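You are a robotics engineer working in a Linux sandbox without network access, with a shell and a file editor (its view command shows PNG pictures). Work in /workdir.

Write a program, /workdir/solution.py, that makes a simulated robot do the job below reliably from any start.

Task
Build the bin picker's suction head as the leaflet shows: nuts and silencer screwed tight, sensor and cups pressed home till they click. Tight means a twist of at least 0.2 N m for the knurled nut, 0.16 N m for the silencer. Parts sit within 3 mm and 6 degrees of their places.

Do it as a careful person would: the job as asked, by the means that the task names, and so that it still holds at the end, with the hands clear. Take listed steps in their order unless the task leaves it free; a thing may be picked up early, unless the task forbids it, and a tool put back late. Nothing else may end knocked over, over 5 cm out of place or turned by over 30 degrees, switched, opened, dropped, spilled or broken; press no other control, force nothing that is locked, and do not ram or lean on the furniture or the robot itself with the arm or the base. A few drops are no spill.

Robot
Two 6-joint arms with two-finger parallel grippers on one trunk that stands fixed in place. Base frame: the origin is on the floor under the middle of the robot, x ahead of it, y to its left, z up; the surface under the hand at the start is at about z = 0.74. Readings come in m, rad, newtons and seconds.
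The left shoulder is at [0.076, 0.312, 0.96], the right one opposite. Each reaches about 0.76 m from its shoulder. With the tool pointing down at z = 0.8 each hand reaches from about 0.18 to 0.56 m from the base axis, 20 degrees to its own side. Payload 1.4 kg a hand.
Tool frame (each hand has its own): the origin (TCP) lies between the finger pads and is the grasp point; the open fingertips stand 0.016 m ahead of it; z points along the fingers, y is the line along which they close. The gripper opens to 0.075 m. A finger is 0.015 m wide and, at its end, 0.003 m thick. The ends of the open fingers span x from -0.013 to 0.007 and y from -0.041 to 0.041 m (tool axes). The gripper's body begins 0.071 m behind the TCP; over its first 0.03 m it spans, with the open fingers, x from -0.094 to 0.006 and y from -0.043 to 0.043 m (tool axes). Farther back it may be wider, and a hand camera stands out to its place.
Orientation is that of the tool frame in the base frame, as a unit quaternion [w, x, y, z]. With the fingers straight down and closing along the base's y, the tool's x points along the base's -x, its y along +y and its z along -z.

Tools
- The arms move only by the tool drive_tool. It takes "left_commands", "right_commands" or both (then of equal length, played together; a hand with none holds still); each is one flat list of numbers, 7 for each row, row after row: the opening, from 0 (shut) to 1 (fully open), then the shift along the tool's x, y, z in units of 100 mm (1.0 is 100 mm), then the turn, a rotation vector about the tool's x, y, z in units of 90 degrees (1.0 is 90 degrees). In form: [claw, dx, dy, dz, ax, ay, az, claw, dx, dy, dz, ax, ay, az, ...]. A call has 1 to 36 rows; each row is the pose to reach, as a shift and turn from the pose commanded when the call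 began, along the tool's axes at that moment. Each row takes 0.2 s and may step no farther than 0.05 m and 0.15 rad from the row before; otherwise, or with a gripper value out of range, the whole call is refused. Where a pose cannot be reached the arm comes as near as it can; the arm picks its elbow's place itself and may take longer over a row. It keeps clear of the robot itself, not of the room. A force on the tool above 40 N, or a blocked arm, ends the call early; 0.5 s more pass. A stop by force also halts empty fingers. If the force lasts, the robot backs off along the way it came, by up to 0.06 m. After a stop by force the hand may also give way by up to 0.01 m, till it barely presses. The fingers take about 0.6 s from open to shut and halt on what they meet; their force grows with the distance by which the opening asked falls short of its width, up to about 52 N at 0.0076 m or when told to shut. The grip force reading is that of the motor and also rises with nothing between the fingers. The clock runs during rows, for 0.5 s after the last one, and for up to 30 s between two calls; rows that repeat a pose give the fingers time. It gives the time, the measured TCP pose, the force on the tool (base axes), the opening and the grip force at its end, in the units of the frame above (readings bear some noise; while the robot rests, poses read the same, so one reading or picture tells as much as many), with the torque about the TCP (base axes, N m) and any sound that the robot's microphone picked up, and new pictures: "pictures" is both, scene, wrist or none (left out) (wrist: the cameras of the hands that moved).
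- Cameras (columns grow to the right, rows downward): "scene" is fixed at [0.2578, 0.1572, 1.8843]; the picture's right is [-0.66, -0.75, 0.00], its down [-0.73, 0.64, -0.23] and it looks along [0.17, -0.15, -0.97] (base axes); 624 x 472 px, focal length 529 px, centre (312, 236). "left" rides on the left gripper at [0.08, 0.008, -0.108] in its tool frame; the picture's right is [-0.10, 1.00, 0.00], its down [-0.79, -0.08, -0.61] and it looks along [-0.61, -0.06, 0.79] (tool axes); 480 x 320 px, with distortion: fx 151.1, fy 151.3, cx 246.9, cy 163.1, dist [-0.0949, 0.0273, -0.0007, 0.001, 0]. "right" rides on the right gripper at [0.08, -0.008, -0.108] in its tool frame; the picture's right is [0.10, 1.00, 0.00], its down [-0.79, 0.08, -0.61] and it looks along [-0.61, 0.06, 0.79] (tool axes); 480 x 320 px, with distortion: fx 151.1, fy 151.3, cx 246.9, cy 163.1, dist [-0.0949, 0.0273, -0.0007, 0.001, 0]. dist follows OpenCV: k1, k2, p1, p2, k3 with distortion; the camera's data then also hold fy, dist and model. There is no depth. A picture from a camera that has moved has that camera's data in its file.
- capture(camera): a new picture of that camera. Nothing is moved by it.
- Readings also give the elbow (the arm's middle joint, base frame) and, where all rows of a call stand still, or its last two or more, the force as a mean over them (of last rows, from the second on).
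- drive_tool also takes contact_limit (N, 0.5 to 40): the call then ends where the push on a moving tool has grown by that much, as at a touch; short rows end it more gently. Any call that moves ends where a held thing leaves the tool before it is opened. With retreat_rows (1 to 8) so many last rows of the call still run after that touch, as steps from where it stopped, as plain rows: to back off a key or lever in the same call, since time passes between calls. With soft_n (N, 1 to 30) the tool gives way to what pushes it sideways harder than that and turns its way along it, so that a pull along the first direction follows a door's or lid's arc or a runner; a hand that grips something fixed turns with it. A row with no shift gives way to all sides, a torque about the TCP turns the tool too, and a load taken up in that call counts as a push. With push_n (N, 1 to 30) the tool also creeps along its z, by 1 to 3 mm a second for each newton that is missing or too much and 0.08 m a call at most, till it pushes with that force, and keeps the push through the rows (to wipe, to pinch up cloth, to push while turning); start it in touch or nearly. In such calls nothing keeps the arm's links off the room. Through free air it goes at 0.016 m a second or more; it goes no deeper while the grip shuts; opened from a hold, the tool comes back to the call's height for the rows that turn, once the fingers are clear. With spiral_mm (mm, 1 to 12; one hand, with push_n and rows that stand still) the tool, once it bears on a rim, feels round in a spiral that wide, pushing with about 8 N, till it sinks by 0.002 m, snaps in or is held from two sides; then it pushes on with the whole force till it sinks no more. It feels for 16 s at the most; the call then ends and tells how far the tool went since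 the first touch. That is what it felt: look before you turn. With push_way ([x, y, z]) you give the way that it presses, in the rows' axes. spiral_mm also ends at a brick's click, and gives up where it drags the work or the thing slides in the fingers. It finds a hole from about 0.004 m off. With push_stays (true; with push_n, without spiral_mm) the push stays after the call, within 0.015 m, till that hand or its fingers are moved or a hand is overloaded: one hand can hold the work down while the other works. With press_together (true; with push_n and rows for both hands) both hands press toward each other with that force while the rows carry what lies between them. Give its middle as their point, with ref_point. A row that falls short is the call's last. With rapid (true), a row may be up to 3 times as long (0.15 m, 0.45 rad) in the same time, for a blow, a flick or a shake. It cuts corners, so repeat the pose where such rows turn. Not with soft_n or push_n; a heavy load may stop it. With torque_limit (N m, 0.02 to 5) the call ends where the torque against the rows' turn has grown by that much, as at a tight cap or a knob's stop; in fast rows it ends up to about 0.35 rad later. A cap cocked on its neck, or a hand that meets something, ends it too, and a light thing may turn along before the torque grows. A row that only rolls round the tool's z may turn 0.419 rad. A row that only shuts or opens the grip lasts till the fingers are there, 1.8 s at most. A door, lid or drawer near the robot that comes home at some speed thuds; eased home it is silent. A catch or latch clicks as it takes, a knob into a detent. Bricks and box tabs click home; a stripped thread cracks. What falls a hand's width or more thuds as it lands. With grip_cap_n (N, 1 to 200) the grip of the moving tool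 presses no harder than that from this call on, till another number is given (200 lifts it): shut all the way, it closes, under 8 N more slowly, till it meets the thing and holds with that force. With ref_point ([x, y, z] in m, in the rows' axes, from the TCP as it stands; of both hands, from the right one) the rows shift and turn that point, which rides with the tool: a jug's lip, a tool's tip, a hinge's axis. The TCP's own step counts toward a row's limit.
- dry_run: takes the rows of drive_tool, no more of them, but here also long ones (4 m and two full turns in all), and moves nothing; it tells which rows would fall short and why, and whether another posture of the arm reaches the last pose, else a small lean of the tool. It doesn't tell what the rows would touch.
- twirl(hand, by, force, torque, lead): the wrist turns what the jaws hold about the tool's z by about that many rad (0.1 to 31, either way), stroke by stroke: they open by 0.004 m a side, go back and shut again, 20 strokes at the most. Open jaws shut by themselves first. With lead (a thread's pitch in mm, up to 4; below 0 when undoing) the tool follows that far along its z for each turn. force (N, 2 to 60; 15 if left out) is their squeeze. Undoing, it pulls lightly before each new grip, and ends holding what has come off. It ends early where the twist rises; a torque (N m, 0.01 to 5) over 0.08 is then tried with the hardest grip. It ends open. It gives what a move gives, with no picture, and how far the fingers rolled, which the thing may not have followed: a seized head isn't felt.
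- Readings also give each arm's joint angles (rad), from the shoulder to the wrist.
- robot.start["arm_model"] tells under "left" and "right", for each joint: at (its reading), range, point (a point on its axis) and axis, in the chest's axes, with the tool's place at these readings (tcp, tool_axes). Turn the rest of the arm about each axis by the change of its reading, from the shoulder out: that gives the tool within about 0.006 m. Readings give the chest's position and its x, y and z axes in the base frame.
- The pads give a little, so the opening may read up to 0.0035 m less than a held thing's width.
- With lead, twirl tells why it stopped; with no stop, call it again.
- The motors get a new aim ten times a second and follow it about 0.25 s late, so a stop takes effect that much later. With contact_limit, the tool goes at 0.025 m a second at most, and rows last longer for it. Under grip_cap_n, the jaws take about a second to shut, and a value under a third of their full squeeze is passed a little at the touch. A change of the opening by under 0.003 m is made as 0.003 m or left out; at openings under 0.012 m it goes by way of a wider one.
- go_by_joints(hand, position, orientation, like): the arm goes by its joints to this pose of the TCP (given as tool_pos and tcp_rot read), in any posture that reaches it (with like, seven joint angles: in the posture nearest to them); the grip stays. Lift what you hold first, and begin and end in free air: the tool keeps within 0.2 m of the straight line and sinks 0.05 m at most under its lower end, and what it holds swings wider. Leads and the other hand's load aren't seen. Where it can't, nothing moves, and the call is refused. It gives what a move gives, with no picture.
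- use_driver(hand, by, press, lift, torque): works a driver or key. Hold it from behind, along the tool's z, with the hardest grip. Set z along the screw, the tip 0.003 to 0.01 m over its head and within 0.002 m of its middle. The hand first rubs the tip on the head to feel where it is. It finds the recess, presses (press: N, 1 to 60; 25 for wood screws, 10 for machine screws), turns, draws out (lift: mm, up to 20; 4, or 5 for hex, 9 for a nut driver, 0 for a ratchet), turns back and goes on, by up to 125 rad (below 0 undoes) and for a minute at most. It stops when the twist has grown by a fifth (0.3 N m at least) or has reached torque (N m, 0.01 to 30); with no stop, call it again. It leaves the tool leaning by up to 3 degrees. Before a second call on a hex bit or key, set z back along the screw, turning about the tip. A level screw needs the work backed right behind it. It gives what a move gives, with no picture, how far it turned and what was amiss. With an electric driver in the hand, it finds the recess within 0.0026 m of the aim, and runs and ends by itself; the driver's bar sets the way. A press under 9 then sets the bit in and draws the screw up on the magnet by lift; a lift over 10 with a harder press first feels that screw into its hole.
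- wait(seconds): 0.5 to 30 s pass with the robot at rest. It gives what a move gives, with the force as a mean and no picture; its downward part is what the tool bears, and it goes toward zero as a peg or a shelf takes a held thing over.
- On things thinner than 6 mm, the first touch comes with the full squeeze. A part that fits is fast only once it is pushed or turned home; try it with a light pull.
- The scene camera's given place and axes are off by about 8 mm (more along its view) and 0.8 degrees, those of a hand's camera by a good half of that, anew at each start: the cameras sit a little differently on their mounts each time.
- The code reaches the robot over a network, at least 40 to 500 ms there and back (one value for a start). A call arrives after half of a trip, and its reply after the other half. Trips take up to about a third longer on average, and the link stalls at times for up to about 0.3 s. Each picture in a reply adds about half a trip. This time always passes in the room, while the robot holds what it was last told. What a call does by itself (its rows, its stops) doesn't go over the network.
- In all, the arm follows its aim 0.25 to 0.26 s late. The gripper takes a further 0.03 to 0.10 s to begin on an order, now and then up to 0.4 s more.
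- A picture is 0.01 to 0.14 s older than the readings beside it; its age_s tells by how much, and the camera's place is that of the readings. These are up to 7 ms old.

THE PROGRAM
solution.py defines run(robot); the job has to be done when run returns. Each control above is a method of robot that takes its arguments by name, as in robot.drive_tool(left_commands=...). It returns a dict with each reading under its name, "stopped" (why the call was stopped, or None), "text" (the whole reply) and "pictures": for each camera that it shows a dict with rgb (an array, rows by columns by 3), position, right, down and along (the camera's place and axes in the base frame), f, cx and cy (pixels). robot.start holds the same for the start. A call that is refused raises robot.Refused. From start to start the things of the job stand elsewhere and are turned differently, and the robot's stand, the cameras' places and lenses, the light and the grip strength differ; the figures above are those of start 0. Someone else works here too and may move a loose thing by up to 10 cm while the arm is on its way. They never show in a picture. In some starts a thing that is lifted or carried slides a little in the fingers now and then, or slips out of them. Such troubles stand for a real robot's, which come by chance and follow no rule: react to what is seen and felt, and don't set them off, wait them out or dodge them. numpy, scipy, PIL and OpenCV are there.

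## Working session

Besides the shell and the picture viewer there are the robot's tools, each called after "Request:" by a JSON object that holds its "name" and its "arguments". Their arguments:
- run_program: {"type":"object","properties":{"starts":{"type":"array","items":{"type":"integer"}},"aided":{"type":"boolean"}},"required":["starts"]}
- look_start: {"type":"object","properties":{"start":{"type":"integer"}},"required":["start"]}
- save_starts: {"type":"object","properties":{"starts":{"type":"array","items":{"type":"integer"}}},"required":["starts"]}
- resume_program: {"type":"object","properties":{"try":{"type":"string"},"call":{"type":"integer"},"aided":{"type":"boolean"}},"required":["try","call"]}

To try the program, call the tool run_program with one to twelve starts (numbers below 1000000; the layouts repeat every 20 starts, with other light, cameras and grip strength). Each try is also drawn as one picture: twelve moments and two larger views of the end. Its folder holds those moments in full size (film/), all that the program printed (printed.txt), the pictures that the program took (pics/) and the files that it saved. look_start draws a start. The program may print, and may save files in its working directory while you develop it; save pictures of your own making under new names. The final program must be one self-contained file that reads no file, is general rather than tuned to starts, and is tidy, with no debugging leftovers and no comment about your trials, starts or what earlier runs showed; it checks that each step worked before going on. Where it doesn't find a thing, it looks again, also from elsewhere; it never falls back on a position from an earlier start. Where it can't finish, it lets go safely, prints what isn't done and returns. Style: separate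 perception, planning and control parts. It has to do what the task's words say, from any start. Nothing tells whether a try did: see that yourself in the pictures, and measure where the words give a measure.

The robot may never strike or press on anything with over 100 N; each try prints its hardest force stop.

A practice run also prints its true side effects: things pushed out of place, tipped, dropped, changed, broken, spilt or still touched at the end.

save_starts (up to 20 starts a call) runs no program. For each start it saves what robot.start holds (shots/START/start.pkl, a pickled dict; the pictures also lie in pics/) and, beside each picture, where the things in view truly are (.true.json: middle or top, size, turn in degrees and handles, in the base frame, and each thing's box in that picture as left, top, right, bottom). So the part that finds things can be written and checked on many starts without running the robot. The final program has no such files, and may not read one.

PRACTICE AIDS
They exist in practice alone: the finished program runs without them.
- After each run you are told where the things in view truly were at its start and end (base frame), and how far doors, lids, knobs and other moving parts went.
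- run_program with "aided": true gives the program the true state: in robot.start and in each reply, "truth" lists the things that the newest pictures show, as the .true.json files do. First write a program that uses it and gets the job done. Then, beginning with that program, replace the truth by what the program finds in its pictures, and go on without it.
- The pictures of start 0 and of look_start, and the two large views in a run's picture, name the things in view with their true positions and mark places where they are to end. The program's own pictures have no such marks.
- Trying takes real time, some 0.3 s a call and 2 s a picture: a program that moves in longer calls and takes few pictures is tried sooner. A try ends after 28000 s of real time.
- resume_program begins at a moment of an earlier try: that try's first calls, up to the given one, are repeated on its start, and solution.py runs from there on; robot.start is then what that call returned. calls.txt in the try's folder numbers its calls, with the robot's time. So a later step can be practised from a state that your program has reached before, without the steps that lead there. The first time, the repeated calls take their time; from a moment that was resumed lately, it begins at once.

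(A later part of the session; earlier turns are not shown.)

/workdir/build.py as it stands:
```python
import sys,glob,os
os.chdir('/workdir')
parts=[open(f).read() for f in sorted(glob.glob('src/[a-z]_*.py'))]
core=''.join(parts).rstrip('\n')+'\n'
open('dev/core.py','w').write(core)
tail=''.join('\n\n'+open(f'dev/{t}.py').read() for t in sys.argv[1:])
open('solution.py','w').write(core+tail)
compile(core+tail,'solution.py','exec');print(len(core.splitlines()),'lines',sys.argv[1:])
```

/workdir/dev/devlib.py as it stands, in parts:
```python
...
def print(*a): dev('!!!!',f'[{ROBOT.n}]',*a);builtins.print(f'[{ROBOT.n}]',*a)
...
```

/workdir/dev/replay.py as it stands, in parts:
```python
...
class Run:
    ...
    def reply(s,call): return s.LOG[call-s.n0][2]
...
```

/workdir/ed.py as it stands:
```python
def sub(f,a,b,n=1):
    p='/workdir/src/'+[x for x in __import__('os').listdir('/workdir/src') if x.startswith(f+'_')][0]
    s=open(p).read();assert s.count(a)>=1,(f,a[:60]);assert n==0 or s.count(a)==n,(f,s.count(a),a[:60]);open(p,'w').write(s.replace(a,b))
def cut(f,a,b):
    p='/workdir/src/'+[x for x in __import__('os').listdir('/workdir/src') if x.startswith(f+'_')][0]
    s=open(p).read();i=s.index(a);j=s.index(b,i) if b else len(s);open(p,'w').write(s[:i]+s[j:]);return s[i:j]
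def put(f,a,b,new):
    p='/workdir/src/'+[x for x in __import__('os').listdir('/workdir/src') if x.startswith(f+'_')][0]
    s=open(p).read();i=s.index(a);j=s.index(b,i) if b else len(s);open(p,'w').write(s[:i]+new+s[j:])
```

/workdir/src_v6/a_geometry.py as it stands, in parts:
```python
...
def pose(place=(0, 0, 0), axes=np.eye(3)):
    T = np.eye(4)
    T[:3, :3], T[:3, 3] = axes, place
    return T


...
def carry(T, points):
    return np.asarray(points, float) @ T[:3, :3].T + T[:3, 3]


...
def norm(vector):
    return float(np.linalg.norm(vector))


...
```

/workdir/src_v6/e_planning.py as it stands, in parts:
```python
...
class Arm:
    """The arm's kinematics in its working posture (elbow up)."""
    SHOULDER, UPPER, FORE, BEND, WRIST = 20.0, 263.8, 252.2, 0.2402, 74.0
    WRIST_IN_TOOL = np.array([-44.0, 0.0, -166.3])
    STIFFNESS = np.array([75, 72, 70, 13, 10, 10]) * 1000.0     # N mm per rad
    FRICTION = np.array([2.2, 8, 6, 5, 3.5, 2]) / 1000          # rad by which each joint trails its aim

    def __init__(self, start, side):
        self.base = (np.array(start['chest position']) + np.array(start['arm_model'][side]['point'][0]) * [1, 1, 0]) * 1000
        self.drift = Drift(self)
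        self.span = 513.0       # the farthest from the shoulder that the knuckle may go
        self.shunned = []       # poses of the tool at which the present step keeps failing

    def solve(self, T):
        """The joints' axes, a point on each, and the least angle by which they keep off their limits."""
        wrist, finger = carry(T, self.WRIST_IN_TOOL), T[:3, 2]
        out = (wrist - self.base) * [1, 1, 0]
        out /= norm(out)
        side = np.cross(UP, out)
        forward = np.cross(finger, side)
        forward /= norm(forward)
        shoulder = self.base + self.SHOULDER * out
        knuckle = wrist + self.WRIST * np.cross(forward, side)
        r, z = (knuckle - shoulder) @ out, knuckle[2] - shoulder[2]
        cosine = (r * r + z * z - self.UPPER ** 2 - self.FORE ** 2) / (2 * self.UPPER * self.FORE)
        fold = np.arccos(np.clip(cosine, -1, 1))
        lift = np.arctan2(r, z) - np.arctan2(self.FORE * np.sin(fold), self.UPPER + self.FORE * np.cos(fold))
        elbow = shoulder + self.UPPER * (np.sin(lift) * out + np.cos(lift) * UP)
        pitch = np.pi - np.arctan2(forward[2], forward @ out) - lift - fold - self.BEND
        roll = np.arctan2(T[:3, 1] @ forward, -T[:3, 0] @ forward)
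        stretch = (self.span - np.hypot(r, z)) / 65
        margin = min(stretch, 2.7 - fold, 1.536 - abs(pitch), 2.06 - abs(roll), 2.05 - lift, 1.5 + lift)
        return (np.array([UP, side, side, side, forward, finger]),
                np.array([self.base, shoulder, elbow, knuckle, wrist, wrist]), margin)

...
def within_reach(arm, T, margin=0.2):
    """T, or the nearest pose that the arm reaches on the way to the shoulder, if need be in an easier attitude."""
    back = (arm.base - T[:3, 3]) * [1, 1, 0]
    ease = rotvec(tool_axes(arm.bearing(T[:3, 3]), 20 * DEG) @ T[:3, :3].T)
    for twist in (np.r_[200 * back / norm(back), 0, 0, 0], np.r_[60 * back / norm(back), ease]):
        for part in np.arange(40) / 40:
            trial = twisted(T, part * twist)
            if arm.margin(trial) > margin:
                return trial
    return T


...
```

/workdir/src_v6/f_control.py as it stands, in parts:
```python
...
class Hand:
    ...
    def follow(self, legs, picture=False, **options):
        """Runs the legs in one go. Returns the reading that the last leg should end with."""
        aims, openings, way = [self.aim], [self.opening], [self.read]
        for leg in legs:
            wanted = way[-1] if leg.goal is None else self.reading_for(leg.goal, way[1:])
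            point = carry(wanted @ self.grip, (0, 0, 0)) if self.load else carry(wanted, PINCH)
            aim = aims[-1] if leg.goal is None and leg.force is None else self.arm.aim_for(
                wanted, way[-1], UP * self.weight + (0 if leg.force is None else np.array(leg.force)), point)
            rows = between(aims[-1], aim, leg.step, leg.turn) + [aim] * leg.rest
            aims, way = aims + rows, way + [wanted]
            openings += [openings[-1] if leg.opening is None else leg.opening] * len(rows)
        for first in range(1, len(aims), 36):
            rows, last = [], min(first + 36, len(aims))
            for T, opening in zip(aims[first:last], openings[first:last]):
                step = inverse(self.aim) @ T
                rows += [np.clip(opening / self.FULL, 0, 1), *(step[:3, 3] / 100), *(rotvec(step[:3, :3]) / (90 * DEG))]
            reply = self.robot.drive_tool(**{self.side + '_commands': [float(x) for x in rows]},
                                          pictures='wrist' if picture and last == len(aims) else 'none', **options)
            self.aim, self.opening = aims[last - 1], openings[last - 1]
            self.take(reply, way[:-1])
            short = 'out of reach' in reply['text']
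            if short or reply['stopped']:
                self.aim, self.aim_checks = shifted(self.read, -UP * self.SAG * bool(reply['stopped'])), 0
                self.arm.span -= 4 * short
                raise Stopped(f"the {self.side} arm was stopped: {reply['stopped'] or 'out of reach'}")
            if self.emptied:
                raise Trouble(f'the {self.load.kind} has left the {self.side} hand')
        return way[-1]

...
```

```bash
cd /workdir; sed -n 301,600p src/g_job.py
```

```text
        for _ in range(4):
            if thing.kind in REVERSIBLE and thing.axis[0] > 0:
                thing.T = thing.T @ pose((0, 0, thing.height), rot([np.pi, 0, 0]))
            way = min((self.plan_way_up(hand, thing) for hand in self.hands), key=lambda way: way.cost)
            self.pick(way, thing)
            self.lay_down(way.hand)
            if not thing.fallen:
                return
        raise Trouble(f'the {thing.kind} does not stand up')

    def draw_out(self, thing, heading, foot):
        """Reaches over the manifold, looking on the way down, and slides the thing along the table to the foot."""
        def plan():
            return Way(hand, part, *plan_reach_over(hand.arm, thing.place + UP * part.pinch, heading, opening, obstacles))

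        def above(height):
            return within_reach(hand.arm, shifted(plan().grasp, UP * height), 0.08)

        hand, part = self.hand_near(thing.place), PARTS[thing.kind]
        opening, obstacles = part.width + 13, self.bench.others(thing)
        self.go(hand, above(95), opening)
        self.bench.look(hand)
        self.settle(hand, lambda: above(65), lambda: self.bench.look(hand), (4, 4), 2)
        self.pick(plan(), thing)
        hand.follow([Leg(shifted(hand.true, foot[:3, 3] + UP - thing.place), step=5, rest=1)], picture=True)
        self.bench.look(hand)
        self.leave_at(hand, pose(np.r_[thing.place[:2], TABLE]), 10)

    def clear_behind(self):
        """Brings out what stands behind the manifold, before more parts on it bar the way."""
        manifold = self.bench.one('manifold').T
        across = manifold if manifold[0, 0] > 0 else turned(manifold, np.pi, manifold[:3, 3])
        for thing in [thing for thing in self.bench.things if not (thing.long or thing.fitted or thing.fallen)]:
            x, y, _ = carry(inverse(across), thing.place)
            if x > 25 and abs(y) < 192:
                spot = self.free_spot(thing)
                way = self.best_way(thing, spot)
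                if way.cost < self.EASY:
                    self.pick(way, thing)
                    self.set_down(way.hand, spot, way.heading)
                elif x < 75:
                    self.draw_out(thing, yaw_of(across), across @ pose((x, np.copysign(205, y), 0)))

    def fetch(self, thing, foot, screwed):
        """Takes the thing with a hand that can bring it to the foot; the other hand may first move it nearer."""
        if thing.fallen:
            self.stand_up(thing)
        way = self.best_way(thing, foot, screwed)
        if way.cost > self.EASY and not thing.long:
            spot = self.free_spot(thing)
            first, start = self.best_way(thing, spot), thing.T
            thing.T = spot
            second, thing.T = self.best_way(thing, foot, screwed), start
            if max(first.cost, second.cost) < way.cost - 3:
                self.pick(first, thing)
                self.set_down(first.hand, spot, first.heading)
                way = self.best_way(thing, foot, screwed)
        self.pick(way, thing)
        return way

    # ---- fitting ---------------------------------------------------------------------

    def enter(self, hand, mouth, heading, wanted):
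        """Brings the load's foot depth below the mouth (a pose) of its hole or pin, pecking till it finds it."""
        def at(height):
            return self.holding_at(hand, shifted(mouth, UP * height + aside), heading)

        def sunk():
            self.look_with_load(hand)
            return mouth[2, 3] - hand.load.place[2]

        aside, push = np.zeros(3), -UP * (2 if hand.load.long else 2.5)
        self.go(hand, at(20))
        self.look_with_load(hand)
        for along, across in PECKS:
            aside = rot(UP * yaw_of(hand.true)) @ (along, across, 0)
            self.settle(hand, lambda: at(6), lambda: self.look_with_load(hand), (1.05, 4), 4)
            hand.follow([Leg(at(-1), step=2.5), Leg(at(-2), push, step=4, rest=1)], picture=True)
            reached, depth = sunk(), min(wanted, 10)
            if min(1.2, depth / 2) < reached < depth - 1:
                hand.follow([Leg(at(-depth), push, step=4, rest=1)], picture=True)
                reached = sunk()
            if reached > min(depth - 1, 7):
                return
            hand.follow([Leg(shifted(hand.true, UP * 14), step=6)])
        raise Trouble(f'the {hand.load.kind} does not go in')

    def lower(self, hand, mouth, depth):
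        """Lowers a long load along its pins, no farther than leaves the fingers room to open."""
        def at(depth):
            return self.holding_at(hand, shifted(mouth, -UP * depth))

        points, others = np.r_[gripper_points(hand.width), gripper_points(hand.width + 14)], self.bench.others(hand.load)
        while gaps(carry(at(depth), points), near(others, mouth[:3, 3], 100)).min() < 7:
            depth -= 0.5
        self.settle(hand, lambda: at(depth), lambda: self.look_with_load(hand), (4, 1.8), 3)
        if hand.load.place[2] > mouth[2, 3] - depth + 6:
            raise Trouble(f'the {hand.load.kind} does not slide down its pins')

    def press_home(self, hand, seat, heading):
        """Gives the held thing short pushes, each firmer than the last, till it clicks."""
        clicks, T = hand.clicks, self.holding_at(hand, seat, heading)
        push = 0.15 * rot(UP * yaw_of(T))[:, 0] - UP
        for force in (20, 23, 26, 29):
            ease_off = Leg(T, 2 * push, step=25, rest=1)
            try:
                hand.follow([Leg(T, 3 * push, step=8), Leg(T, force * push, step=25, rest=1), ease_off], picture=True)
            except Stopped:
                hand.follow([ease_off], picture=True)
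            self.bench.look(hand)
            if hand.clicks > clicks:
                return
        raise Trouble(f'the {hand.load.kind} does not click home')

    def start_thread(self, way, seat):
        """Gives the held thing, which stands on its thread, a first turn, from which on it counts as fitted."""
        hand, thing = way.hand, way.hand.load
        place = np.r_[seat[:2, 3], carry(hand.true, PINCH)[2]]
        hand.follow(turning(place, way.lean, way.heading, way.headings[1], -UP * 2.5), picture=True, grip_cap_n=35)
        self.bench.look(hand)
        hand.let_go()
        thing.T, thing.fitted = pose(np.r_[seat[:2, 3], thing.place[2]]), True

    def screw_down(self, way, thing, seat):
        """Turns the thing between the jaws stroke by stroke till it is tight."""
        hand, part, (first, last) = way.hand, way.part, way.headings
        place = seat[:3, 3] + UP * (part.pinch + 1)

        def go_back(heading, look):
            hand.follow([Leg(hand.true), Leg(opening=part.width + 11, rest=1),
                         *turning(place, way.lean, yaw_of(hand.true), heading)], picture=look)
            if look:
                self.bench.look(hand, {thing: (0, 0, 3, 0, 0, 0)})

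        drags = []
        for stroke in range(45):
            go_back(first, stroke % 4 == 0)
            # Fingers that turn on round a seated thing roll off it, so near the seat they turn in pieces.
            pieces = 1 if thing.place[2] > seat[2, 3] + 2.2 else int(np.ceil((first - last) / (15 * DEG)))
            headings, legs = np.linspace(first, last, pieces + 1), [Leg(opening=0, rest=3)]
            for start, end in zip(headings, headings[1:]):
                hand.follow(legs + turning(place, way.lean, start, end, -UP * 2 * (stroke < 5)), grip_cap_n=35)
                if not part.fills(hand.width):
                    self.lose(thing, 'has come off its thread')
                thing.T = shifted(thing.T, -UP * min(PITCH * (start - end) / (2 * np.pi), thing.place[2] - seat[2, 3]))
                legs, drags = [], drags + [hand.moment[2]]
                drag = max(np.median(drags), 0) if len(drags) > 2 else 0.05
                if hand.moment[2] > drag + 0.12:
                    go_back(way.heading + 20 * DEG, True)
                    if self.tighten(way, place, drag, part):
                        return
                    break
        raise Trouble(f'the {thing.kind} does not get tight')

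    def tighten(self, way, place, drag, part):
        """Turns on in small steps with the hardest grip. Returns whether the twist beyond the drag is enough."""
        hand, wanted, twists, headings = way.hand, part.twist, [], way.heading + np.arange(20, -21, -4) * DEG
        hand.follow([Leg(opening=0, rest=3)], grip_cap_n=200)
        for start, end in zip(headings, headings[1:]):
            hand.follow(turning(place, way.lean, start, end))
            twists.append(hand.moment[2] - drag)
            if twists[-1] > wanted + 0.15 or (len(twists) > 2 and min(twists[-3:]) > wanted + 0.05):
                return part.fills(hand.width)
        return False

    def check_seat(self, hand, thing, seat):
        """Makes sure from the picture that the thing which the hand has just left sits at its seat."""
        doubt = (0.6, 0.6, 3, 0.01, 0.01, 0.005) if thing.long else (0.4, 0.4, 3, 0, 0, 0)
        shown = []
        for rise in (0, 35):
            if rise:
                hand.follow([Leg(within_reach(hand.arm, shifted(hand.true, UP * rise)), step=20, rest=1)], picture=True)
            thing.T = seat
            shown.append(self.bench.look(hand, {thing: doubt}).get(thing, 0) > 0.4)
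            if shown[-1] and thing.place[2] < seat[2, 3] + 2.2:
                thing.T, thing.fitted = pose(np.r_[thing.place[:2], seat[2, 3]], rot(UP * yaw_of(thing.T))), True
                return
        if all(shown) and PARTS[thing.kind].finish != 'press':
            raise Trouble(f'the {thing.kind} stands too high')
        if not thing.fitted:
            self.lose(thing, 'does not sit in its place')
        thing.T = seat

    def choose(self, kind, y):
        """The thing for a place: the one that is there already, else the one that lies on the same side."""
        there = near(self.bench.all(kind), self.on_manifold(y, DECK)[:3, 3], 8)
        places = sorted(place for other, place in self.to_do if other == kind)
        loose = sorted((thing for thing in self.bench.all(kind) if not thing.fitted), key=lambda thing: thing.place[1])
        return there[0] if there else loose[places.index(y)]

    def fit_part(self, kind, y):
        part, thing = PARTS[kind], self.choose(kind, y)
        seat, mouth = self.on_manifold(y, part.seat), self.on_manifold(y, part.mouth)
        if thing.fitted and part.finish != 'screw':
            return
        if thing.fitted:
            way = self.best_way(thing, seat, True)
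            self.approach(way, thing)
        else:
            way = self.fetch(thing, shifted(mouth, -UP * (part.depth + 1)) if part.finish == 'drop' else seat, part.finish == 'screw')
            self.enter(way.hand, mouth, way.heading, part.depth)
        hand, clicks = way.hand, way.hand.clicks
        if thing.long:
            self.lower(hand, mouth, part.depth)
        elif part.finish == 'press':
            self.press_home(hand, seat, way.heading)
            thing.fitted = True
        elif part.finish == 'screw':
            if not thing.fitted:
                self.start_thread(way, seat)
            self.screw_down(way, thing, seat)
        self.release(hand, 14 if thing.long else 10)
        if part.finish == 'press' and hand.clicks <= clicks:
            self.lose(thing, 'has popped off again')
        self.check_seat(hand, thing, seat)

    # ---- the whole -------------------------------------------------------------------

    def free(self, hand):
        """Sets down what the hand holds. Returns the place over which it has let a thing slip, if it has."""
        thing = hand.load
        if hand.emptied:
            self.bench.things.remove(thing)
            self.bench.dropped[thing.kind] = thing.place
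            hand.let_go()
            return thing.place
        if thing and not thing.fitted:
            hand.travel([Leg(within_reach(hand.arm, shifted(hand.true, UP * 25), 0.03), step=6, rest=1)])
            if thing.fallen:
                self.lay_down(hand)
            elif thing.long:
                self.set_down(hand, thing.rest, None)
            else:
                self.set_down(hand, self.free_spot(thing), yaw_of(hand.true))
        elif thing or hand.opening == 0:
            self.release(hand, 12)
        return None

    def recover(self, place=None):
        """Frees the hands and finds again what has gone astray."""
        for hand in self.hands:
            slipped = self.free(hand)
            place = place if slipped is None else slipped
        self.search(place)

    def build(self):
        setbacks, place = 0, None
        while self.to_do:
            try:
                if not self.bench.mapped():
                    self.survey()
                elif setbacks:
                    self.recover(place)
                self.clear_behind()
                self.fit_part(*self.to_do[0])
                self.to_do.pop(0)
                setbacks = 0
            except (Trouble, self.robot.Refused) as trouble:
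                setbacks, place = setbacks + 1, getattr(trouble, 'place', None)
                if setbacks > 12:
                    raise
                print(f'Trying again, as {trouble}.')
            for hand in self.hands:
                hand.arm.shunned = hand.arm.shunned + [hand.true] if setbacks > 1 else []

    def withdraw(self):
        """Lets go of whatever is still held and takes the hands clear."""
        for hand in self.hands:
            for step in (self.free, self.free, self.park, self.park):
                try:
                    step(hand)
                except (Trouble, self.robot.Refused) as trouble:
                    print(f'While withdrawing, {trouble}.')


def run(robot):
    job = Job(robot)
    try:
        job.build()
    except Exception as error:
        print(f'Stopped, as {error}.')
    job.withdraw()
    if job.to_do:
        print('Not done:', ', '.join(f'{kind} at {y} mm along the manifold' for kind, y in job.to_do))
    else:
        print('The suction head is built.')
```

```bash
cd /workdir/dev; cat u14.py; cat x23.py; cat u12.py; cat devlib.py; cat replay.py
```

```text
from replay import *
import re,collections
out,am,ch=pickle.load(open('/workdir/runs/050_start0/reach.pkl','rb'))
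arm=Arm({'arm_model':am,'chest position':ch},'left')
P=[];OK=[]
for n,Ts,t in out:
    bad=set(map(int,re.findall(r'\d+',t.split('short:')[1].split('(')[0]))) if 'short:' in t else set()
    f=[(n+i+1) in bad for i in range(len(Ts))]
    if f[0] or f[1]: continue
    k=f.index(True) if True in f else len(f)
    OK+=Ts[:k]
    if k<len(f): P.append(Ts[k])
pickle.dump((P,OK),open('/tmp/reach.pkl','wb'));print(len(P),len(OK))
im=np.full((900,1500,3),255,np.uint8)
CAM=(80,8,-108)
for j,(lo,hi) in enumerate(((800,870),(870,930),(930,1100))):
  for g in range(0,400,50): cv2.line(im,(j*500+g,0),(j*500+g,900),(220,220,220));cv2.putText(im,str(g),(j*500+g,12),0,0.4,(0,0,0))
  for g in range(-300,600,100): cv2.putText(im,str(g),(j*500+400,600-g),0,0.4,(0,0,0))
  for S,col,r in((OK,(0,200,0),1),(P,(0,0,255),3)):
    for T in S:
        c=carry(T,CAM)
        if lo<=c[2]<hi: cv2.circle(im,(int(j*500+c[0]),int(600-c[1])),r,col,-1)
cv2.imwrite('/workdir/v/c.png',im)
def exp(robot):
    job=Job(robot);hand=job.hands[0];out=[];rng=np.random.default_rng(0)
    for h in job.hands: job.move(h,job.station(h,340,420,10,15),Hand.FULL,picture=False)
    for k in range(420):
        y=rng.uniform(-200,520);z=rng.choice([755,785,830,900]);lean=rng.uniform(-10,50)*DEG
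        heading=hand.arm.bearing(np.array([300,y]))+rng.uniform(-80,80)*DEG
        Ts=[pinching(np.array([x,y,z]),heading,lean) for x in range(420,179,-10)]
        ms=[hand.arm.solve(T)[2] for T in Ts]
        Ts=[T for T,m in zip(Ts,ms) if m>0.05]
        if len(Ts)<5: continue
        pre=between(hand.aim,shifted(Ts[0],UP*(950-z)),100,0.4)[-9:];rows=[]
        for T in pre+Ts:
            step=inverse(hand.aim)@T;rows+=[0.6,*(step[:3,3]/100),*(rotvec(step[:3,:3])/(90*DEG))]
        try: r=robot.dry_run(left_commands=[float(x) for x in rows])
        except robot.Refused as e: dev('ref',e);continue
        out.append((len(pre),Ts,r['text']))
        if k<6: dev(r['text'])
    pickle.dump((out,robot.start['arm_model'],robot.start['chest position']),open('reach.pkl','wb'))
from replay import *
import glob
# collect all looks with a loose nut and the truth
S=[]
for d in sorted(glob.glob('/workdir/runs/049_start*'))+['/workdir/runs/048_start160','/workdir/runs/044_start120']:
    R=Run(d);seen=set()
    for r in R.LOOKS:
        if 'after' not in r or r['call'] in seen or (r['call'],r['side']) not in R.files or r['load'] is not None: continue
        seen.add(r['call']);tr=R.reply(r['call']).get('truth') or []
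        M=[T for k,T,f in r['things'] if k=='manifold'][0];Y=pose(np.array([565.5,49.5,740]))
        loose=[r['things'][i][0] for i in r['loose']]
        for t in tr:
            if t['name']=='knurled nut' and t['centre'][2]<0.77:
                c=carry(M@inverse(Y),np.array(t['centre'])*1e3)
                S.append(dict(d=d,call=r['call'],c=c,tilt=t['tilt'],yaw=t['yaw'],loose=[r['after'][i][:3,3] for i in r['loose'] if r['things'][i][0]=='nut'],hand=r['true'][:3,3],width=r['width'],side=r['side']))
pickle.dump(S,open('/tmp/nuts.pkl','wb'));print(len(S))
close=[s for s in S if s['loose'] and norm((s['loose'][0]-s['c'])[:2])<20 and s['hand'][2]>775]
for lo,hi in((0,10),(80,100),(170,181)): print(lo,sum(lo<=s['tilt']<hi for s in close),sum(lo<=s['tilt']<hi for s in S))
ims=[];Rs={}
for s in [s for s in close if s['tilt']>170][:16]+[s for s in close if s['tilt']<5][::9][:8]:
    R=Rs.setdefault(s['d'],None) or Run(s['d']);Rs[s['d']]=R
    b,h,l=R.scene(R.rec(s['call']));v=h.view((0,)*6)
    p=v.project(s['c'][None])[0][0];u,w=480-p[0],320-p[1];box=(int(u-22),int(w-22),int(u-22)+44,int(w-22)+44)
    im=overlay(v,[],6,box)
    if im.shape[:2]==(264,264): cv2.putText(im,f"{s['d'][-3:]}@{s['call']} {s['tilt']}",(3,14),0,0.5,(0,255,255),1);ims.append(im)
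grid(ims,6)
# ---- dev helpers
import pickle,time,os,sys,traceback,builtins,types
np.set_printoptions(suppress=True,linewidth=220,formatter={'float':lambda x:f'{x:.1f}'},legacy='1.25')
LOG=[];LOOKS=[];SNAPS={};DEV=open('dev.txt','w',buffering=1)
def dev(*a): builtins.print(*a,file=DEV)
def print(*a): dev('!!!!',f'[{ROBOT.n}]',*a);builtins.print(f'[{ROBOT.n}]',*a)
NAMES={'filter cartridge':'filter','ejector nozzle':'nozzle','gasket':'gasket','cup plate':'plate','knurled nut':'nut','silencer':'silencer','proximity sensor':'sensor','large suction cup':'large cup','small suction cup':'small cup'}
class Spy:
    def __init__(s,robot):
        s.r=robot;s.start=robot.start;s.Refused=robot.Refused;s.n=0;s.last=robot.start;s.truth=robot.start.get('truth');s.t0=time.time()
        s.keep('start',{},robot.start)
    job=None
    def keep(s,name,kw,r):
        LOG.append((name,kw,{k:({c:{a:b for a,b in p.items() if a!='rgb'} for c,p in v.items()} if k=='pictures' else v) for k,v in r.items()},time.time()-s.t0))
        for c,p in r.get('pictures',{}).items(): p['call']=s.n;p['cam']=c
    def __getattr__(s,name):
        f=getattr(s.r,name)
        def g(**kw):
            s.n+=1;r=f(**kw);s.last=r;s.keep(name,kw,r)
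            if r.get('truth') and r.get('pictures'): s.truth=r['truth']
            return r
        return g
def true_of(robot,thing):
    ts=[t for t in (robot.truth or []) if NAMES.get(t['name'])==thing.kind]
    if not ts: return None
    c=carry(thing.T,(0,0,thing.height/2))
    try:
        M=robot.job.bench.one('manifold').T;o=np.array([50,-50,0])*(start_no()%20==16)
        Y=pose(np.array([565.5,49.5,740])+o);c=carry(Y@inverse(M),c)
    except Exception: pass
    t=min(ts,key=lambda t:norm(np.array(t['centre'])*1e3-c))
    return np.array(t['centre'])*1e3,c,t
def tell(robot,hand,tag,thing=None,goal=None):
    s=f'[{robot.n}] {hand.side[0]} {tag} w={hand.width:.1f} F={hand.force} Mz={hand.moment[2]:.2f}'
    if goal is not None:
        d=difference(hand.true,goal);s+=f' off={d[:3]} {d[3:]/DEG}'
    if thing is not None and hand.picture is not None:
        r=true_of(robot,thing)
        if r: s+=f' TRUE={r[0].round().astype(int)} {r[2]["tilt"]}/{r[2]["yaw"]:.0f} e-t={r[1]-r[0]}'
    if robot.last.get('stopped'): s+=' STOP '+str(robot.last['stopped'])
    dev(s)
def state(self,hand):
    return dict(call=hand.picture['call'],side=hand.side,pred=hand.true,read=hand.read,lag=hand.lag,mount=hand.mount,gain=hand.gain,width=hand.width,grip=hand.grip,
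             load=self.things.index(hand.load) if hand.load in self.things else None,things=[(t.kind,t.T,t.fitted) for t in self.things],fallen=[t.fallen for t in self.things])
_look=Bench.look
def look(self,hand,loose=None):
    pred=hand.true;rec=state(self,hand);rec['loose']={self.things.index(t):d for t,d in (loose or {}).items()};LOOKS.append(rec)
    r=_look(self,hand,loose);rec['true']=hand.true;rec['after']=[t.T for t in self.things]
    fx=max((q for t,q in r.items() if t.kind in FIXTURES),default=-1)
    tell(hand.robot,hand,getattr(hand,'who','')+f' q={fx:.2f} sur={difference(hand.true,pred)[:3]} '+' '.join(f'{t.kind}:{r.get(t,-1):.2f}' for t in loose or {}),hand.load or next(iter(loose or {}),None),getattr(hand,'goal',None))
    return r
Bench.look=look
def save(): pickle.dump((LOG,LOOKS),open('log.pkl','wb'));pickle.dump(SNAPS,open('snaps.pkl','wb'))
_follow=Hand.follow
def follow(self,legs,picture=False,**o):
    try: return _follow(self,legs,picture,**o)
    finally:
        self.goal=next((l.goal for l in legs[::-1] if l.goal is not None),None);self.who=sys._getframe(1).f_code.co_name
        if self.who=='travel': self.who=sys._getframe(2).f_code.co_name
        if not picture or self.reply['stopped'] or self.emptied: tell(self.robot,self,self.who,None,self.goal)
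        snd=[l for l in self.reply['text'].splitlines() if not l.startswith(('left_','right_','chest','time_s','right joints','left joints','stops so far'))]
        if snd: dev('      TEXT',snd)
Hand.follow=follow
_m=types.ModuleType('core');sys.modules['core']=_m
for _n,_c in list(globals().items()):
    if isinstance(_c,type) and _c.__module__==__name__: _c.__module__='core';setattr(_m,_n,_c)
Hand.__getstate__=lambda h:{k:v for k,v in h.__dict__.items() if k not in('robot','reply','picture')}
Job.__getstate__=lambda h:{k:v for k,v in h.__dict__.items() if k not in('robot',)}
Bench.__getstate__=lambda h:dict(h.__dict__,last_view=None)
Thing.__getstate__=lambda t:dict(t.__dict__,shapes=None)
def _ss(t,d): t.__dict__.update(d);t.__dict__.setdefault('fallen',False);t.shapes=(FALLEN if t.fallen else MODELS)[t.kind]
Thing.__setstate__=_ss
def mark(name):
    dev(f'######## {name} call {ROBOT.n} t={ROBOT.last["time_s"]:.0f} cpu={time.process_time():.0f} real={time.time()-ROBOT.t0:.0f}');SNAPS[ROBOT.n]=pickle.dumps(ROBOT.job)
def restore(robot,run,call):
    job=pickle.loads(pickle.load(open(f'/workdir/runs/{run}/snaps.pkl','rb'))[call]);robot.n=call;LOG[0][1]['n0']=call
    for p in robot.start.get('pictures',{}).values(): p['call']=call
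    for h in job.hands: h.robot=robot;h.reply=robot.start;h.picture=robot.start.get('pictures',{}).get(h.side)
    job.robot=robot;robot.job=job
    return job
def start_no(): return int(os.getcwd().split('start')[-1].split('_')[0])
_init=Job.__init__
RESUME=None
def init(self,robot):
    if RESUME: self.__dict__.update(restore(robot,*RESUME).__dict__)
    else: _init(self,robot)
    robot.job=self
Job.__init__=init
_run=run
def run(robot):
    global ROBOT
    ROBOT=robot=Spy(robot)
    try: globals().get('exp',_run)(robot)
    except Exception: traceback.print_exc(file=sys.stdout);traceback.print_exc(file=DEV)
    finally: mark('end');save()
_lwl=Job.look_with_load
def lwl(self,hand):
    g=hand.grip;q=_lwl(self,hand);d=difference(hand.true@hand.grip,hand.true@g)
    r=true_of(hand.robot,hand.load);LOOKS[-1]['grip2']=hand.grip
    dev(f'      load q={q:.2f} moved={d[:3]} {d[3:]/DEG} foot={hand.load.place} rv={rotvec(hand.load.T[:3,:3])/DEG}',f'e-t={r[1]-r[0]}' if r else '')
    return q
Job.look_with_load=lwl
def _wrap(name,before):
    f=getattr(Job,name)
    def g(self,*a,**k): before(self,*a,**k);return f(self,*a,**k)
    setattr(Job,name,g)
def desc(w): return f"{w.hand.side[0]} c={w.cost:.1f} ln={np.degrees(np.arccos(-w.grasp[2,2])):.0f} h={yaw_of(w.grasp)/DEG:.0f}>{'' if w.headings is None else np.degrees(w.headings).round().astype(int).tolist()}"
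_wrap('fit_part',lambda s,*a:mark(f'fit {a}'))
_wrap('recover',lambda s,*a:mark(f'recover {a}'))
_wrap('pick',lambda s,w,t:dev(f'---- pick {t.kind} {t.place} {desc(w)}'))
_survey=Job.survey
def survey(self):
    _survey(self);dev('SURVEY',self.bench.one('manifold').place,f"{yaw_of(self.bench.one('manifold').T)/DEG:.1f}",*[f'{t.kind}{(r[1]-r[0])[:2]}' for t in self.bench.things for r in [true_of(ROBOT,t)] if r])
Job.survey=survey
_build=Job.build
def build(self):
    try: _build(self)
    except Trouble: raise
    except Exception: traceback.print_exc(file=sys.stdout);traceback.print_exc(file=DEV);raise
Job.build=build
def _bs(b,d): b.__dict__.update(d);b.__dict__.setdefault('misses',[]);b.dropped=b.__dict__.get('dropped') if isinstance(b.__dict__.get('dropped'),dict) else {}
Bench.__setstate__=_bs
def att(t): return f'{t.kind} mid={t.middle} tilt={tilt_of(t.T)/DEG:.0f} yaw={np.arctan2(t.axis[1],t.axis[0])/DEG:.0f}'
_fs=Bench.fit_attitude
def fs(self,*a):
    r=_fs(self,*a);dev(f'      attitude {r[0]:.2f} {att(r[1])}');return r
Bench.fit_attitude=fs
_wrap('stand_up',lambda s,t:mark(f'stand up {att(t)}'))
_wrap('lay_down',lambda s,h:dev(f'---- lay down axis={h.grip[:3,2]*10} lean={plan_tipping(h.grip[:3,2])[1]/DEG:.0f}'))
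Arm.shunned=[]
import sys,glob,pickle,cv2,numpy as np,types
sys.path.insert(0,'/workdir/dev')
from core import *
np.set_printoptions(suppress=True,linewidth=220,formatter={"float":lambda x:f"{x:.1f}"},legacy="1.25")
class Run:
    def __init__(s,d):
        s.d=d if d.startswith('/') else '/workdir/runs/'+d
        s.LOG,s.LOOKS=pickle.load(open(s.d+'/log.pkl','rb'))[:2]
        s.n0=s.LOG[0][1].get('n0',0);s.files={}
        for cam in('left','right','scene'):
            fs=sorted(glob.glob(f'{s.d}/pics/*_{cam}.png'),key=lambda f:int(f.split('/')[-1].split('_')[0]))
            cs=[i+s.n0 for i,l in enumerate(s.LOG) if cam in l[2].get('pictures',{})]
            for c,f in zip(cs[::-1],fs[::-1]): s.files[c,cam]=f
    def reply(s,call): return s.LOG[call-s.n0][2]
    def picture(s,call,cam):
        return dict(s.reply(call)['pictures'][cam],rgb=cv2.imread(s.files[call,cam])[...,::-1].copy())
    def rec(s,call): return [r for r in s.LOOKS if r['call']==call][-1]
    def scene(s,r,key='true'):
        b=Bench();b.things=[Thing(k,T) for k,T,h in r['things']]
        for i,(t,(k,T,h)) in enumerate(zip(b.things,r['things'])):
            t.fitted=h
            if r.get('fallen',[0]*99)[i]: t.become(Thing(k,t.T,True))
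            if key=='true': t.T=r['after'][i]
        h=Hand.__new__(Hand);h.side=r['side'];h.picture=s.picture(r['call'],r['side'])
        h.mount,h.gain,h.width,h.grip,h.read,h.lag=[r[k] for k in('mount','gain','width','grip','read','lag')]
        h.grip=r.get('grip2',h.grip) if key=='true' else h.grip
        h.load=None if r['load'] is None else b.things[r['load']]
        h.drift=types.SimpleNamespace(looks=[0,0,0],learn=lambda*a:None);h.put(r.get(key,r['pred']))
        return b,h,{b.things[i]:d for i,d in r['loose'].items()}
def overlay(view,things,scale=3,box=None,others=()):
    im=np.clip(view.image,0,255).astype(np.uint8)[...,::-1]
    im=cv2.resize(im,None,fx=scale,fy=scale,interpolation=cv2.INTER_CUBIC)
    e=Edges(view,things,others);o,sh=e.seek(1.5)
    for p,a,b in zip(e.pixels,o,sh):
        cv2.circle(im,tuple(np.round((p+0.5)*scale*16-8).astype(int)),16,(0,255,0) if b>5 and abs(a)<0.8 else(255,0,255),-1,cv2.LINE_AA,4)
    if 'dist' in view.picture: im=im[::-1,::-1]
    if box: im=im[box[1]*scale:box[3]*scale,box[0]*scale:box[2]*scale]
    return np.ascontiguousarray(im)
def grid(ims,cols,out='/workdir/v/c.png'):
    ims=list(ims)
    while len(ims)%cols: ims.append(ims[0]*0)
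    cv2.imwrite(out,np.vstack([np.hstack(ims[i:i+cols]) for i in range(0,len(ims),cols)]))
def show(run,calls,cols=2,scale=2,box=None,draw=True):
    ims=[]
    for c in calls:
        b,h,l=run.scene(run.rec(c));v=h.view((0,)*6)
        if h.load: v.riders=v.riders[:1]
        im=overlay(v,b.things if draw else [],scale,box);cv2.putText(im,str(c),(3,14),0,0.5,(0,255,255),1);ims.append(im)
    grid(ims,cols)
if __name__=='__main__':
    show(Run(sys.argv[1]),[abs(int(a)) for a in sys.argv[5:]],int(sys.argv[2]),int(sys.argv[3]),eval(sys.argv[4]),not sys.argv[5].startswith('-'))
```

```bash
cd /workdir/dev; export OMP_NUM_THREADS=1 OPENBLAS_NUM_THREADS=1; cat > u15.py <<'E'
from replay import *
out,am,ch=pickle.load(open('/workdir/runs/050_start0/reach.pkl','rb'))
arm=Arm({'arm_model':am,'chest position':ch},'left')
P,OK=pickle.load(open('/tmp/reach.pkl','rb'))
def feat(T):
    ax,pts,m=arm.solve(T);c=carry(T,(80,8,-108))
    return np.r_[c,T[:3,3],pts[4],pts[3],m*100,np.hypot(*(c-arm.base)[:2])]
F=np.array([feat(T) for T in P]);G=np.array([feat(T) for T in OK])
def rule(F): return ((F[:,2]<870)&(F[:,0]<200))|((F[:,2]<930)&(F[:,0]<150))|(F[:,13]<100)
print(rule(F).sum(),len(F),rule(G).sum(),len(G))
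print('cam tcp wrist knuckle margin r')
for f in F[~rule(F)][np.argsort(F[~rule(F)][:,0])]: print(f.round().astype(int))
print(set(t[:0]+__import__('re').sub(r'[\d.,\[\]-]+','',t)[:400] for n,Ts,t in out))
E
python3 u15.py | cut -c1-600 | head -90
```

```text
168 236 728 7470
cam tcp wrist knuckle margin r
[  93  198  937  180  161  841  200  154 1012  194  161 1085   41  107]
[  96  140  942  180  168  841  208  180 1010  206  182 1084   39  164]
[ 104  182  946  181  217  841  214  236 1009  213  237 1083   31  126]
[ 114  439  950  181  398  841  223  377 1007  224  378 1081   36  149]
[ 124  186  930  187  303  909  152  226 1058  165  216 1131   15  131]
[ 125  103  948  191  153  841  221  180 1008  221  180 1082   43  207]
[ 138  102  946  190   37  841  217   10 1009  216   12 1083   76  212]
[ 141  433  953  191  377  841  229  342 1005  231  342 1079   34  156]
[ 150  219  906  198  112  840  185  136 1010  167  160 1078   34  121]
[ 150  244  934  199  159  841  208  147 1012  199  156 1085   44  106]
[ 156  389  910  201  334  796  243  294  958  248  294 1032   28  131]
[ 159  353  876  201  288  766  231  250  931  232  249 1005   21  113]
[ 163  215  873  208   93  839  179  157  996  150  192 1054   16  133]
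[ 165  202  947  189  329  909  181  264 1068  190  261 1142   27  144]
[ 166  320  873  219  223  796  212  233  967  194  241 1039   14  108]
[ 167  224  926  199  124  841  200  123 1013  189  137 1085   46  131]
[ 168  341  875  209  442  796  207  435  968  192  421 1039   26  116]
[ 169  162  879  211  222  766  237  270  929  239  270 1003   22  176]
[ 170  262  929  199  164  841  202  159 1013  191  169 1085   38  116]
[ 170  345  876  211  410  766  232  455  931  234  456 1005   43  119]
[ 171  210  959  201  267  841  224  330  999  229  331 1073   31  143]
[ 173  144  870  210   68  766  229   37  934  227   40 1008   77  192]
[ 174  304  942  200  389  841  206  418 1010  203  415 1084   38  114]
[ 175  296  927  200  396  841  200  399 1013  190  392 1086   30  115]
[ 176  374  929  179  241  909  172  327 1057  182  329 1131   27  137]
[ 176  289  896  210  205  796  223  180  966  217  184 1040   32  117]
[ 177  329  949  200  252  841  217  212 1007  217  212 1081   36  120]
[ 178  226  946  200  146  841  214  109 1009  212  111 1083   59  139]
[ 181  197  953  201  126  841  220   76 1004  223   72 1078   73  159]
[ 184  319  877  210  390  766  223  440  930  225  442 1004   36  126]
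[ 192  392  907  200  275  840  196  302 1010  192  302 1084   22  161]
[ 194  375  909  211  303  796  228  252  959  231  251 1033   24  154]
[ 200  196  845  229   74  795  214  122  959  190  149 1024   31  175]
[200 214 798 219  85 764 205 154 921 175 183 983  13 164]
[ 201  308  853  220  207  766  221  203  938  210  209 1011   20  141]
[ 201  313  898  220  400  796  224  431  965  221  428 1039   36  142]
[ 201   31  814  228 -100  794  206  -17  943  184   30  996   70  304]
[ 204  247  824  228  118  794  210  191  949  177  215 1010    8  153]
[204  54 817 219 -69 765 210 -23 931 195  10 995  81 285]
[ 205  322  958  200  256  841  203  191 1000  208  187 1074   36  146]
[ 206  244  807  220  377  793  216  285  938  220  284 1012   15  156]
[ 209  367  865  219  252  796  216  274  966  206  276 1039   15  163]
[ 209  152  897  220   63  796  227   34  965  224   38 1039   79  210]
[209 259 802 220 388 764 218 322 923 209 320 997   9 154]
[ 217  327  858  210  446  795  214  415  964  201  404 1036   24  159]
[ 222  227  868  220  114  796  219  132  967  205  147 1038   38  178]
[ 222  295  906  220  217  796  224  169  961  225  168 1035   38  162]
[ 223  222  943  200  137  841  194  105 1010  192  109 1084   55  181]
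[ 229  209  880  220  104  796  220  104  968  211  116 1040   49  191]
[ 229  326  856  201  195  838  214  283  986  217  283 1060   23  171]
[ 230  279  903  220  197  796  219  156  963  219  157 1037   39  171]
[ 231  360  864  211  474  796  217  450  966  206  440 1038   34  181]
[ 232  266  836  211  140  795  217  200  956  198  212 1026   18  175]
[ 232  263  877  201  137  839  213  202  998  195  213 1069   26  176]
[ 235  291  926  200  192  841  200  190 1013  194  195 1087   34  175]
[239 355 787 202 482 764 230 405 915 218 397 987  22 188]
[ 244  337  857  220  434  766  216  445  938  212  441 1011   33  188]
[250 335 793 212 461 764 238 390 919 232 387 992  25 193]
[ 250  217  905  230  141  796  222   95  961  223   94 1035   59  208]
[251  34 800 221 -92 764 233 -25 922 214   9 985  85 327]
[260 232 771 212 107 763 242 201 904 227 209 976  23 211]
[ 264  217  859  203   99  839  237  177  988  226  185 1061   39  220]
[ 265  131  850  194   17  838  239  100  982  222  119 1051   53  266]
[ 272  145  907  202   51  840  216   73 1010  209   83 1083   67  263]
[ 279   90  805  204  -21  793  253   61  936  236   82 1005   63  303]
[287  20 812 232 -94 765 252 -44 928 239 -20 997 104 360]
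[ 291   66  854  222  -33  795  241   -1  963  232   14 1035   91  329]
[ 319   99  849  251   17  766  252   19  938  248   25 1012   86  328]
{"left hand would fall short: row     (row : the arm would meet the robot's body; short by  m and  rad; no clear posture reaches the last pose from here)", "left hand would fall short: row           (row : the arm would meet the robot's body; short by  m and  rad; no clear posture reaches the last pose from here; it does with the tool turned by    rad about the base axes)", "left hand would fall short: row     (row : the arm would meet the robot's body; short by  m and  rad; no clear posture reaches the last pose from here; it does with the tool turned by    rad about the base axes)", "left ha
```

```bash
cd /workdir/dev; export OMP_NUM_THREADS=1 OPENBLAS_NUM_THREADS=1; cat > u16.py <<'E'
from replay import *
P,OK=pickle.load(open('/tmp/reach.pkl','rb'))
N=[]
for d in sorted(glob.glob('/workdir/runs/04[78]_start*')):
    try: L=pickle.load(open(d+'/log.pkl','rb'))[0]
    except Exception: continue
    for l in L:
        r=l[2]
        for s in('left','right'):
            if s+'_tcp_rot' in r and (s+'_commands' in l[1]):
                w,x,y,z=r[s+'_tcp_rot'];N.append(pose(np.array(r[s+'_tool_pos'])*1000,Rotation.from_quat([x,y,z,w]).as_matrix()))
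pickle.dump(N,open('/tmp/normal.pkl','wb'))
pts=np.array([(0,0,0),(80,0,-108),(-94,0,-85)],float)
def f(S): return np.array([carry(T,pts) for T in S])
A,B,C=f(P),f(OK),f(N);print(len(A),len(B),len(C))
for x0 in (200,210,220,230):
  for z0,k in ((860,0.5),(880,0.5),(900,0.5),(880,1),(900,1),(920,1),(940,1)):
    g=lambda F:(F[:,:,0]-x0+k*np.maximum(F[:,:,2]-z0,0)).min(1)<0
    print(x0,z0,k,f'{g(A).mean():.2f} {g(B).mean():.3f} {g(C).mean():.4f}')
print(np.percentile(C[:,:,0],[0,0.1,1,5],axis=0))
i=np.argsort(C[:,1,0])[:400:20];print(C[i].reshape(-1,9))
E
python3 u16.py
```

```text
236 7470 9386
200 860 0.5 0.84 0.170 0.0000
200 880 0.5 0.85 0.198 0.0000
200 900 0.5 0.87 0.222 0.0000
200 880 1 0.81 0.148 0.0000
200 900 1 0.83 0.185 0.0000
200 920 1 0.88 0.217 0.0000
200 940 1 0.90 0.238 0.0000
210 860 0.5 0.92 0.214 0.0000
210 880 0.5 0.93 0.242 0.0000
210 900 0.5 0.94 0.266 0.0000
210 880 1 0.89 0.184 0.0000
210 900 1 0.92 0.228 0.0000
210 920 1 0.95 0.261 0.0000
210 940 1 0.95 0.283 0.0000
220 860 0.5 0.97 0.259 0.0000
220 880 0.5 0.98 0.288 0.0000
220 900 0.5 1.00 0.313 0.0000
220 880 1 0.94 0.229 0.0000
220 900 1 0.99 0.274 0.0000
220 920 1 1.00 0.309 0.0000
220 940 1 1.00 0.330 0.0000
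230 860 0.5 1.00 0.307 0.0000
230 880 0.5 1.00 0.336 0.0000
230 900 0.5 1.00 0.361 0.0000
230 880 1 0.98 0.276 0.0000
230 900 1 1.00 0.322 0.0000
230 920 1 1.00 0.357 0.0000
230 940 1 1.00 0.379 0.0000
[[321.5 223.1 369.4]
 [331.9 228.0 396.1]
 [338.4 232.8 401.0]
 [345.0 249.3 414.4]]
[[331.8 428.1 952.1 223.1 411.4 1029.4 395.2 423.9 1061.8]
 [338.5 422.5 947.5 229.8 408.3 1025.2 400.4 433.9 1057.5]
 [338.4 -423.7 950.2 231.5 -406.1 1029.7 402.9 -429.4 1059.1]
 [340.6 -428.4 960.4 232.2 -406.0 1036.6 400.4 -441.8 1071.3]
 [341.4 -430.0 958.6 232.6 -406.6 1034.0 400.6 -442.7 1069.9]
 [341.5 -427.1 958.8 232.9 -403.9 1034.5 400.9 -440.3 1070.0]
 [342.3 -426.2 960.9 233.2 -402.8 1035.9 401.1 -438.8 1072.5]
 [343.0 -428.1 958.3 233.8 -405.4 1033.3 401.8 -440.4 1069.9]
 [343.7 -428.2 960.3 234.3 -406.1 1035.1 402.2 -441.5 1071.9]
 [339.4 420.5 946.4 235.0 405.5 1029.8 407.5 428.2 1053.0]
 [339.2 -419.9 947.1 235.8 -401.4 1030.9 407.1 -432.2 1053.4]
 [340.1 420.8 949.9 236.3 402.9 1033.3 407.6 432.9 1056.4]
 [340.1 420.2 948.5 236.8 402.5 1032.6 408.3 432.6 1054.6]
 [341.0 420.8 946.7 237.0 397.9 1028.7 406.0 438.0 1054.1]
 [340.5 421.0 947.0 237.3 403.1 1031.3 408.9 433.2 1053.0]
 [342.8 419.8 942.2 237.8 397.2 1023.0 406.5 436.9 1050.4]
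 [345.7 427.9 951.1 237.9 408.4 1029.0 406.3 446.5 1060.9]
 [340.2 -419.8 944.8 238.4 -399.2 1030.0 410.6 -426.3 1050.0]
 [343.1 419.7 942.9 238.7 397.2 1024.5 407.6 437.3 1050.6]
 [343.5 421.1 946.0 239.1 397.8 1027.4 407.8 438.6 1053.8]]
```

```bash
cd /workdir; grep -h "out of reach" runs/049_start*/dev.txt | cut -c1-420 | sort | uniq -c | sort -rn | head -8; python3 - <<'E'
import sys;sys.path.insert(0,'/workdir')
from ed import *
sub('e',"""    STIFFNESS = np""","""    CORNERS = np.array([(0, 0, 0), (80, 0, -108), (-94, 0, -85)])   # of the hand: fingers, camera, back of the body
    TRUNK_FRONT, TRUNK_TOP = 205.0, 900.0                           # they keep ahead of the one while below the other
    STIFFNESS = np""")
sub('e',"""        margin = min(stretch, 2.7""","""        x, _, height = carry(T, self.CORNERS).T
        room = (x - self.TRUNK_FRONT + np.maximum(height - self.TRUNK_TOP, 0)).min() / 50
        margin = min(stretch, room, 2.7""")
sub('e','''"""The joints' axes, a point on each, and the least angle by which they keep off their limits."""''','''"""The joints' axes, a point on each, and the least angle by which they keep off their limits and the trunk."""''')
sub('e','''"""T, or the nearest pose that the arm reaches on the way to the shoulder, if need be in an easier attitude."""''','''"""T, or the nearest pose that the arm reaches toward the shoulder or away from the trunk, if need be in an easier attitude."""''')
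sub('e',"""    for twist in (np.r_[200 * back / norm(back), 0, 0, 0], np.r_[60""","""    for twist in (np.r_[200 * back / norm(back), 0, 0, 0], np.r_[160, 0, 0, 0, 0, 0], np.r_[60""")
sub('f',"self.arm.span -= 4 * short","""self.arm.span -= 4 * (short and "robot's body" not in reply['text'])""")
E
python3 build.py devlib; cd dev; cat > u17.py <<'E'
from replay import *
N=pickle.load(open('/tmp/normal.pkl','rb'))
F=np.array([carry(T,Arm.CORNERS) for T in N]);m=(F[:,:,0]-205+np.maximum(F[:,:,2]-900,0)).min(1)/50
print(np.percentile(m,[0,0.1,1,5])*100)
E
python3 u17.py
```

```text
      2 !!!! [48] again the left arm was stopped: out of reach
      2       TEXT ["right hand out of reach, approached as far as the arm can: row 6 (row 6: the arm would meet the robot's body; short by 0.004 m and 0.0 rad)"]
      1 !!!! [68] again the right arm was stopped: out of reach
      1 !!!! [67] again the right arm was stopped: out of reach
      1 !!!! [66] again the right arm was stopped: out of reach
      1 !!!! [52] again the left arm was stopped: out of reach
      1 !!!! [50] again the left arm was stopped: out of reach
      1 !!!! [46] again the left arm was stopped: out of reach
1922 lines ['devlib']
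[114.3 160.2 227.4 286.8]
```

```bash
cd /workdir/dev; export OMP_NUM_THREADS=1 OPENBLAS_NUM_THREADS=1; python3 u12.py; cat x22.py; ls ../runs | grep -E "^04[2-9]"
```

```text
806
0 48 619
80 25 105
170 14 64
def drop(job,robot,thing,rng):
    B=job.bench;kind=thing.kind
    way=job.best_way(thing,job.on_manifold(104,DECK),True);hand=way.hand
    job.pick(way,thing)
    p=carry(hand.true,PINCH);h=yaw_of(hand.true)
    if p[0]>450: p[0]=450
    up=pinching(p+UP*rng.uniform(25,40),h,way.lean)
    T=within_reach(hand.arm,pinching(carry(up,PINCH),h,way.lean-rng.uniform(50,75)*DEG),0.1)
    hand.travel([Leg(shifted(hand.true,UP*25),step=8),Leg(up),Leg(T,rest=1)]);place=thing.place;hand.let_go();B.things.remove(thing);B.dropped[kind]=place
    hand.follow([Leg(opening=75,rest=6),Leg(within_reach(hand.arm,shifted(up,UP*40)),rest=4)],picture=True)
    return place
def states(robot,kind): return [((np.array(t['centre'])*1e3).round().astype(int).tolist(),t['tilt']) for t in robot.truth if NAMES.get(t['name'])==kind]
def exp(robot):
    job=Job(robot);job.survey();rng=np.random.default_rng(start_no());B=job.bench;kind='nut'
    for k in range(4):
        thing=min(B.all(kind),key=lambda t:norm(t.place-(430,100,740)))
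        mark('drop '+kind);known=list(B.all(kind))
        try: place=drop(job,robot,thing,rng)
        except Trouble as e: print('drop failed',e);job.recover();continue
        for n in range(6):
            try:
                job.recover(place)
                if n==0: print('lies',states(robot,kind))
                thing=next(t for t in B.all(kind) if t not in known);print('found',att(thing))
                if thing.fallen: job.stand_up(thing)
                way=job.best_way(thing,job.free_spot(thing));job.approach(way,thing)
                way.hand.follow([Leg(shifted(way.hand.true,UP*40),rest=1)],picture=True)
                print('UP',states(robot,kind));break
            except Trouble as e:
                print('again',e);place=getattr(e,'place',None)
                if 'cannot be found' in str(e): job.withdraw();return
        else: break
    job.withdraw()
042_start120
042_start122
042_start123
042_start127
043_start120
043_start121
043_start122
043_start123
044_start120
044_start122
044_start124
044_start125
044_start126
044_start127
045_start108
045_start109
045_start122
045_start128
045_start129
045_start131
046_start132
046_start133
046_start134
046_start135
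046_start136
046_start137
046_start138
046_start139
046_start140
046_start141
046_start142
046_start144
047_start134
047_start136
047_start145
047_start146
047_start147
047_start148
047_start149
047_start150
047_start151
047_start152
047_start153
047_start154
048_start154
048_start155
048_start156
048_start157
048_start158
048_start159
048_start160
048_start161
048_start162
048_start163
048_start164
048_start165
049_start141
049_start142
049_start143
049_start147
049_start148
049_start149
049_start150
049_start160
```

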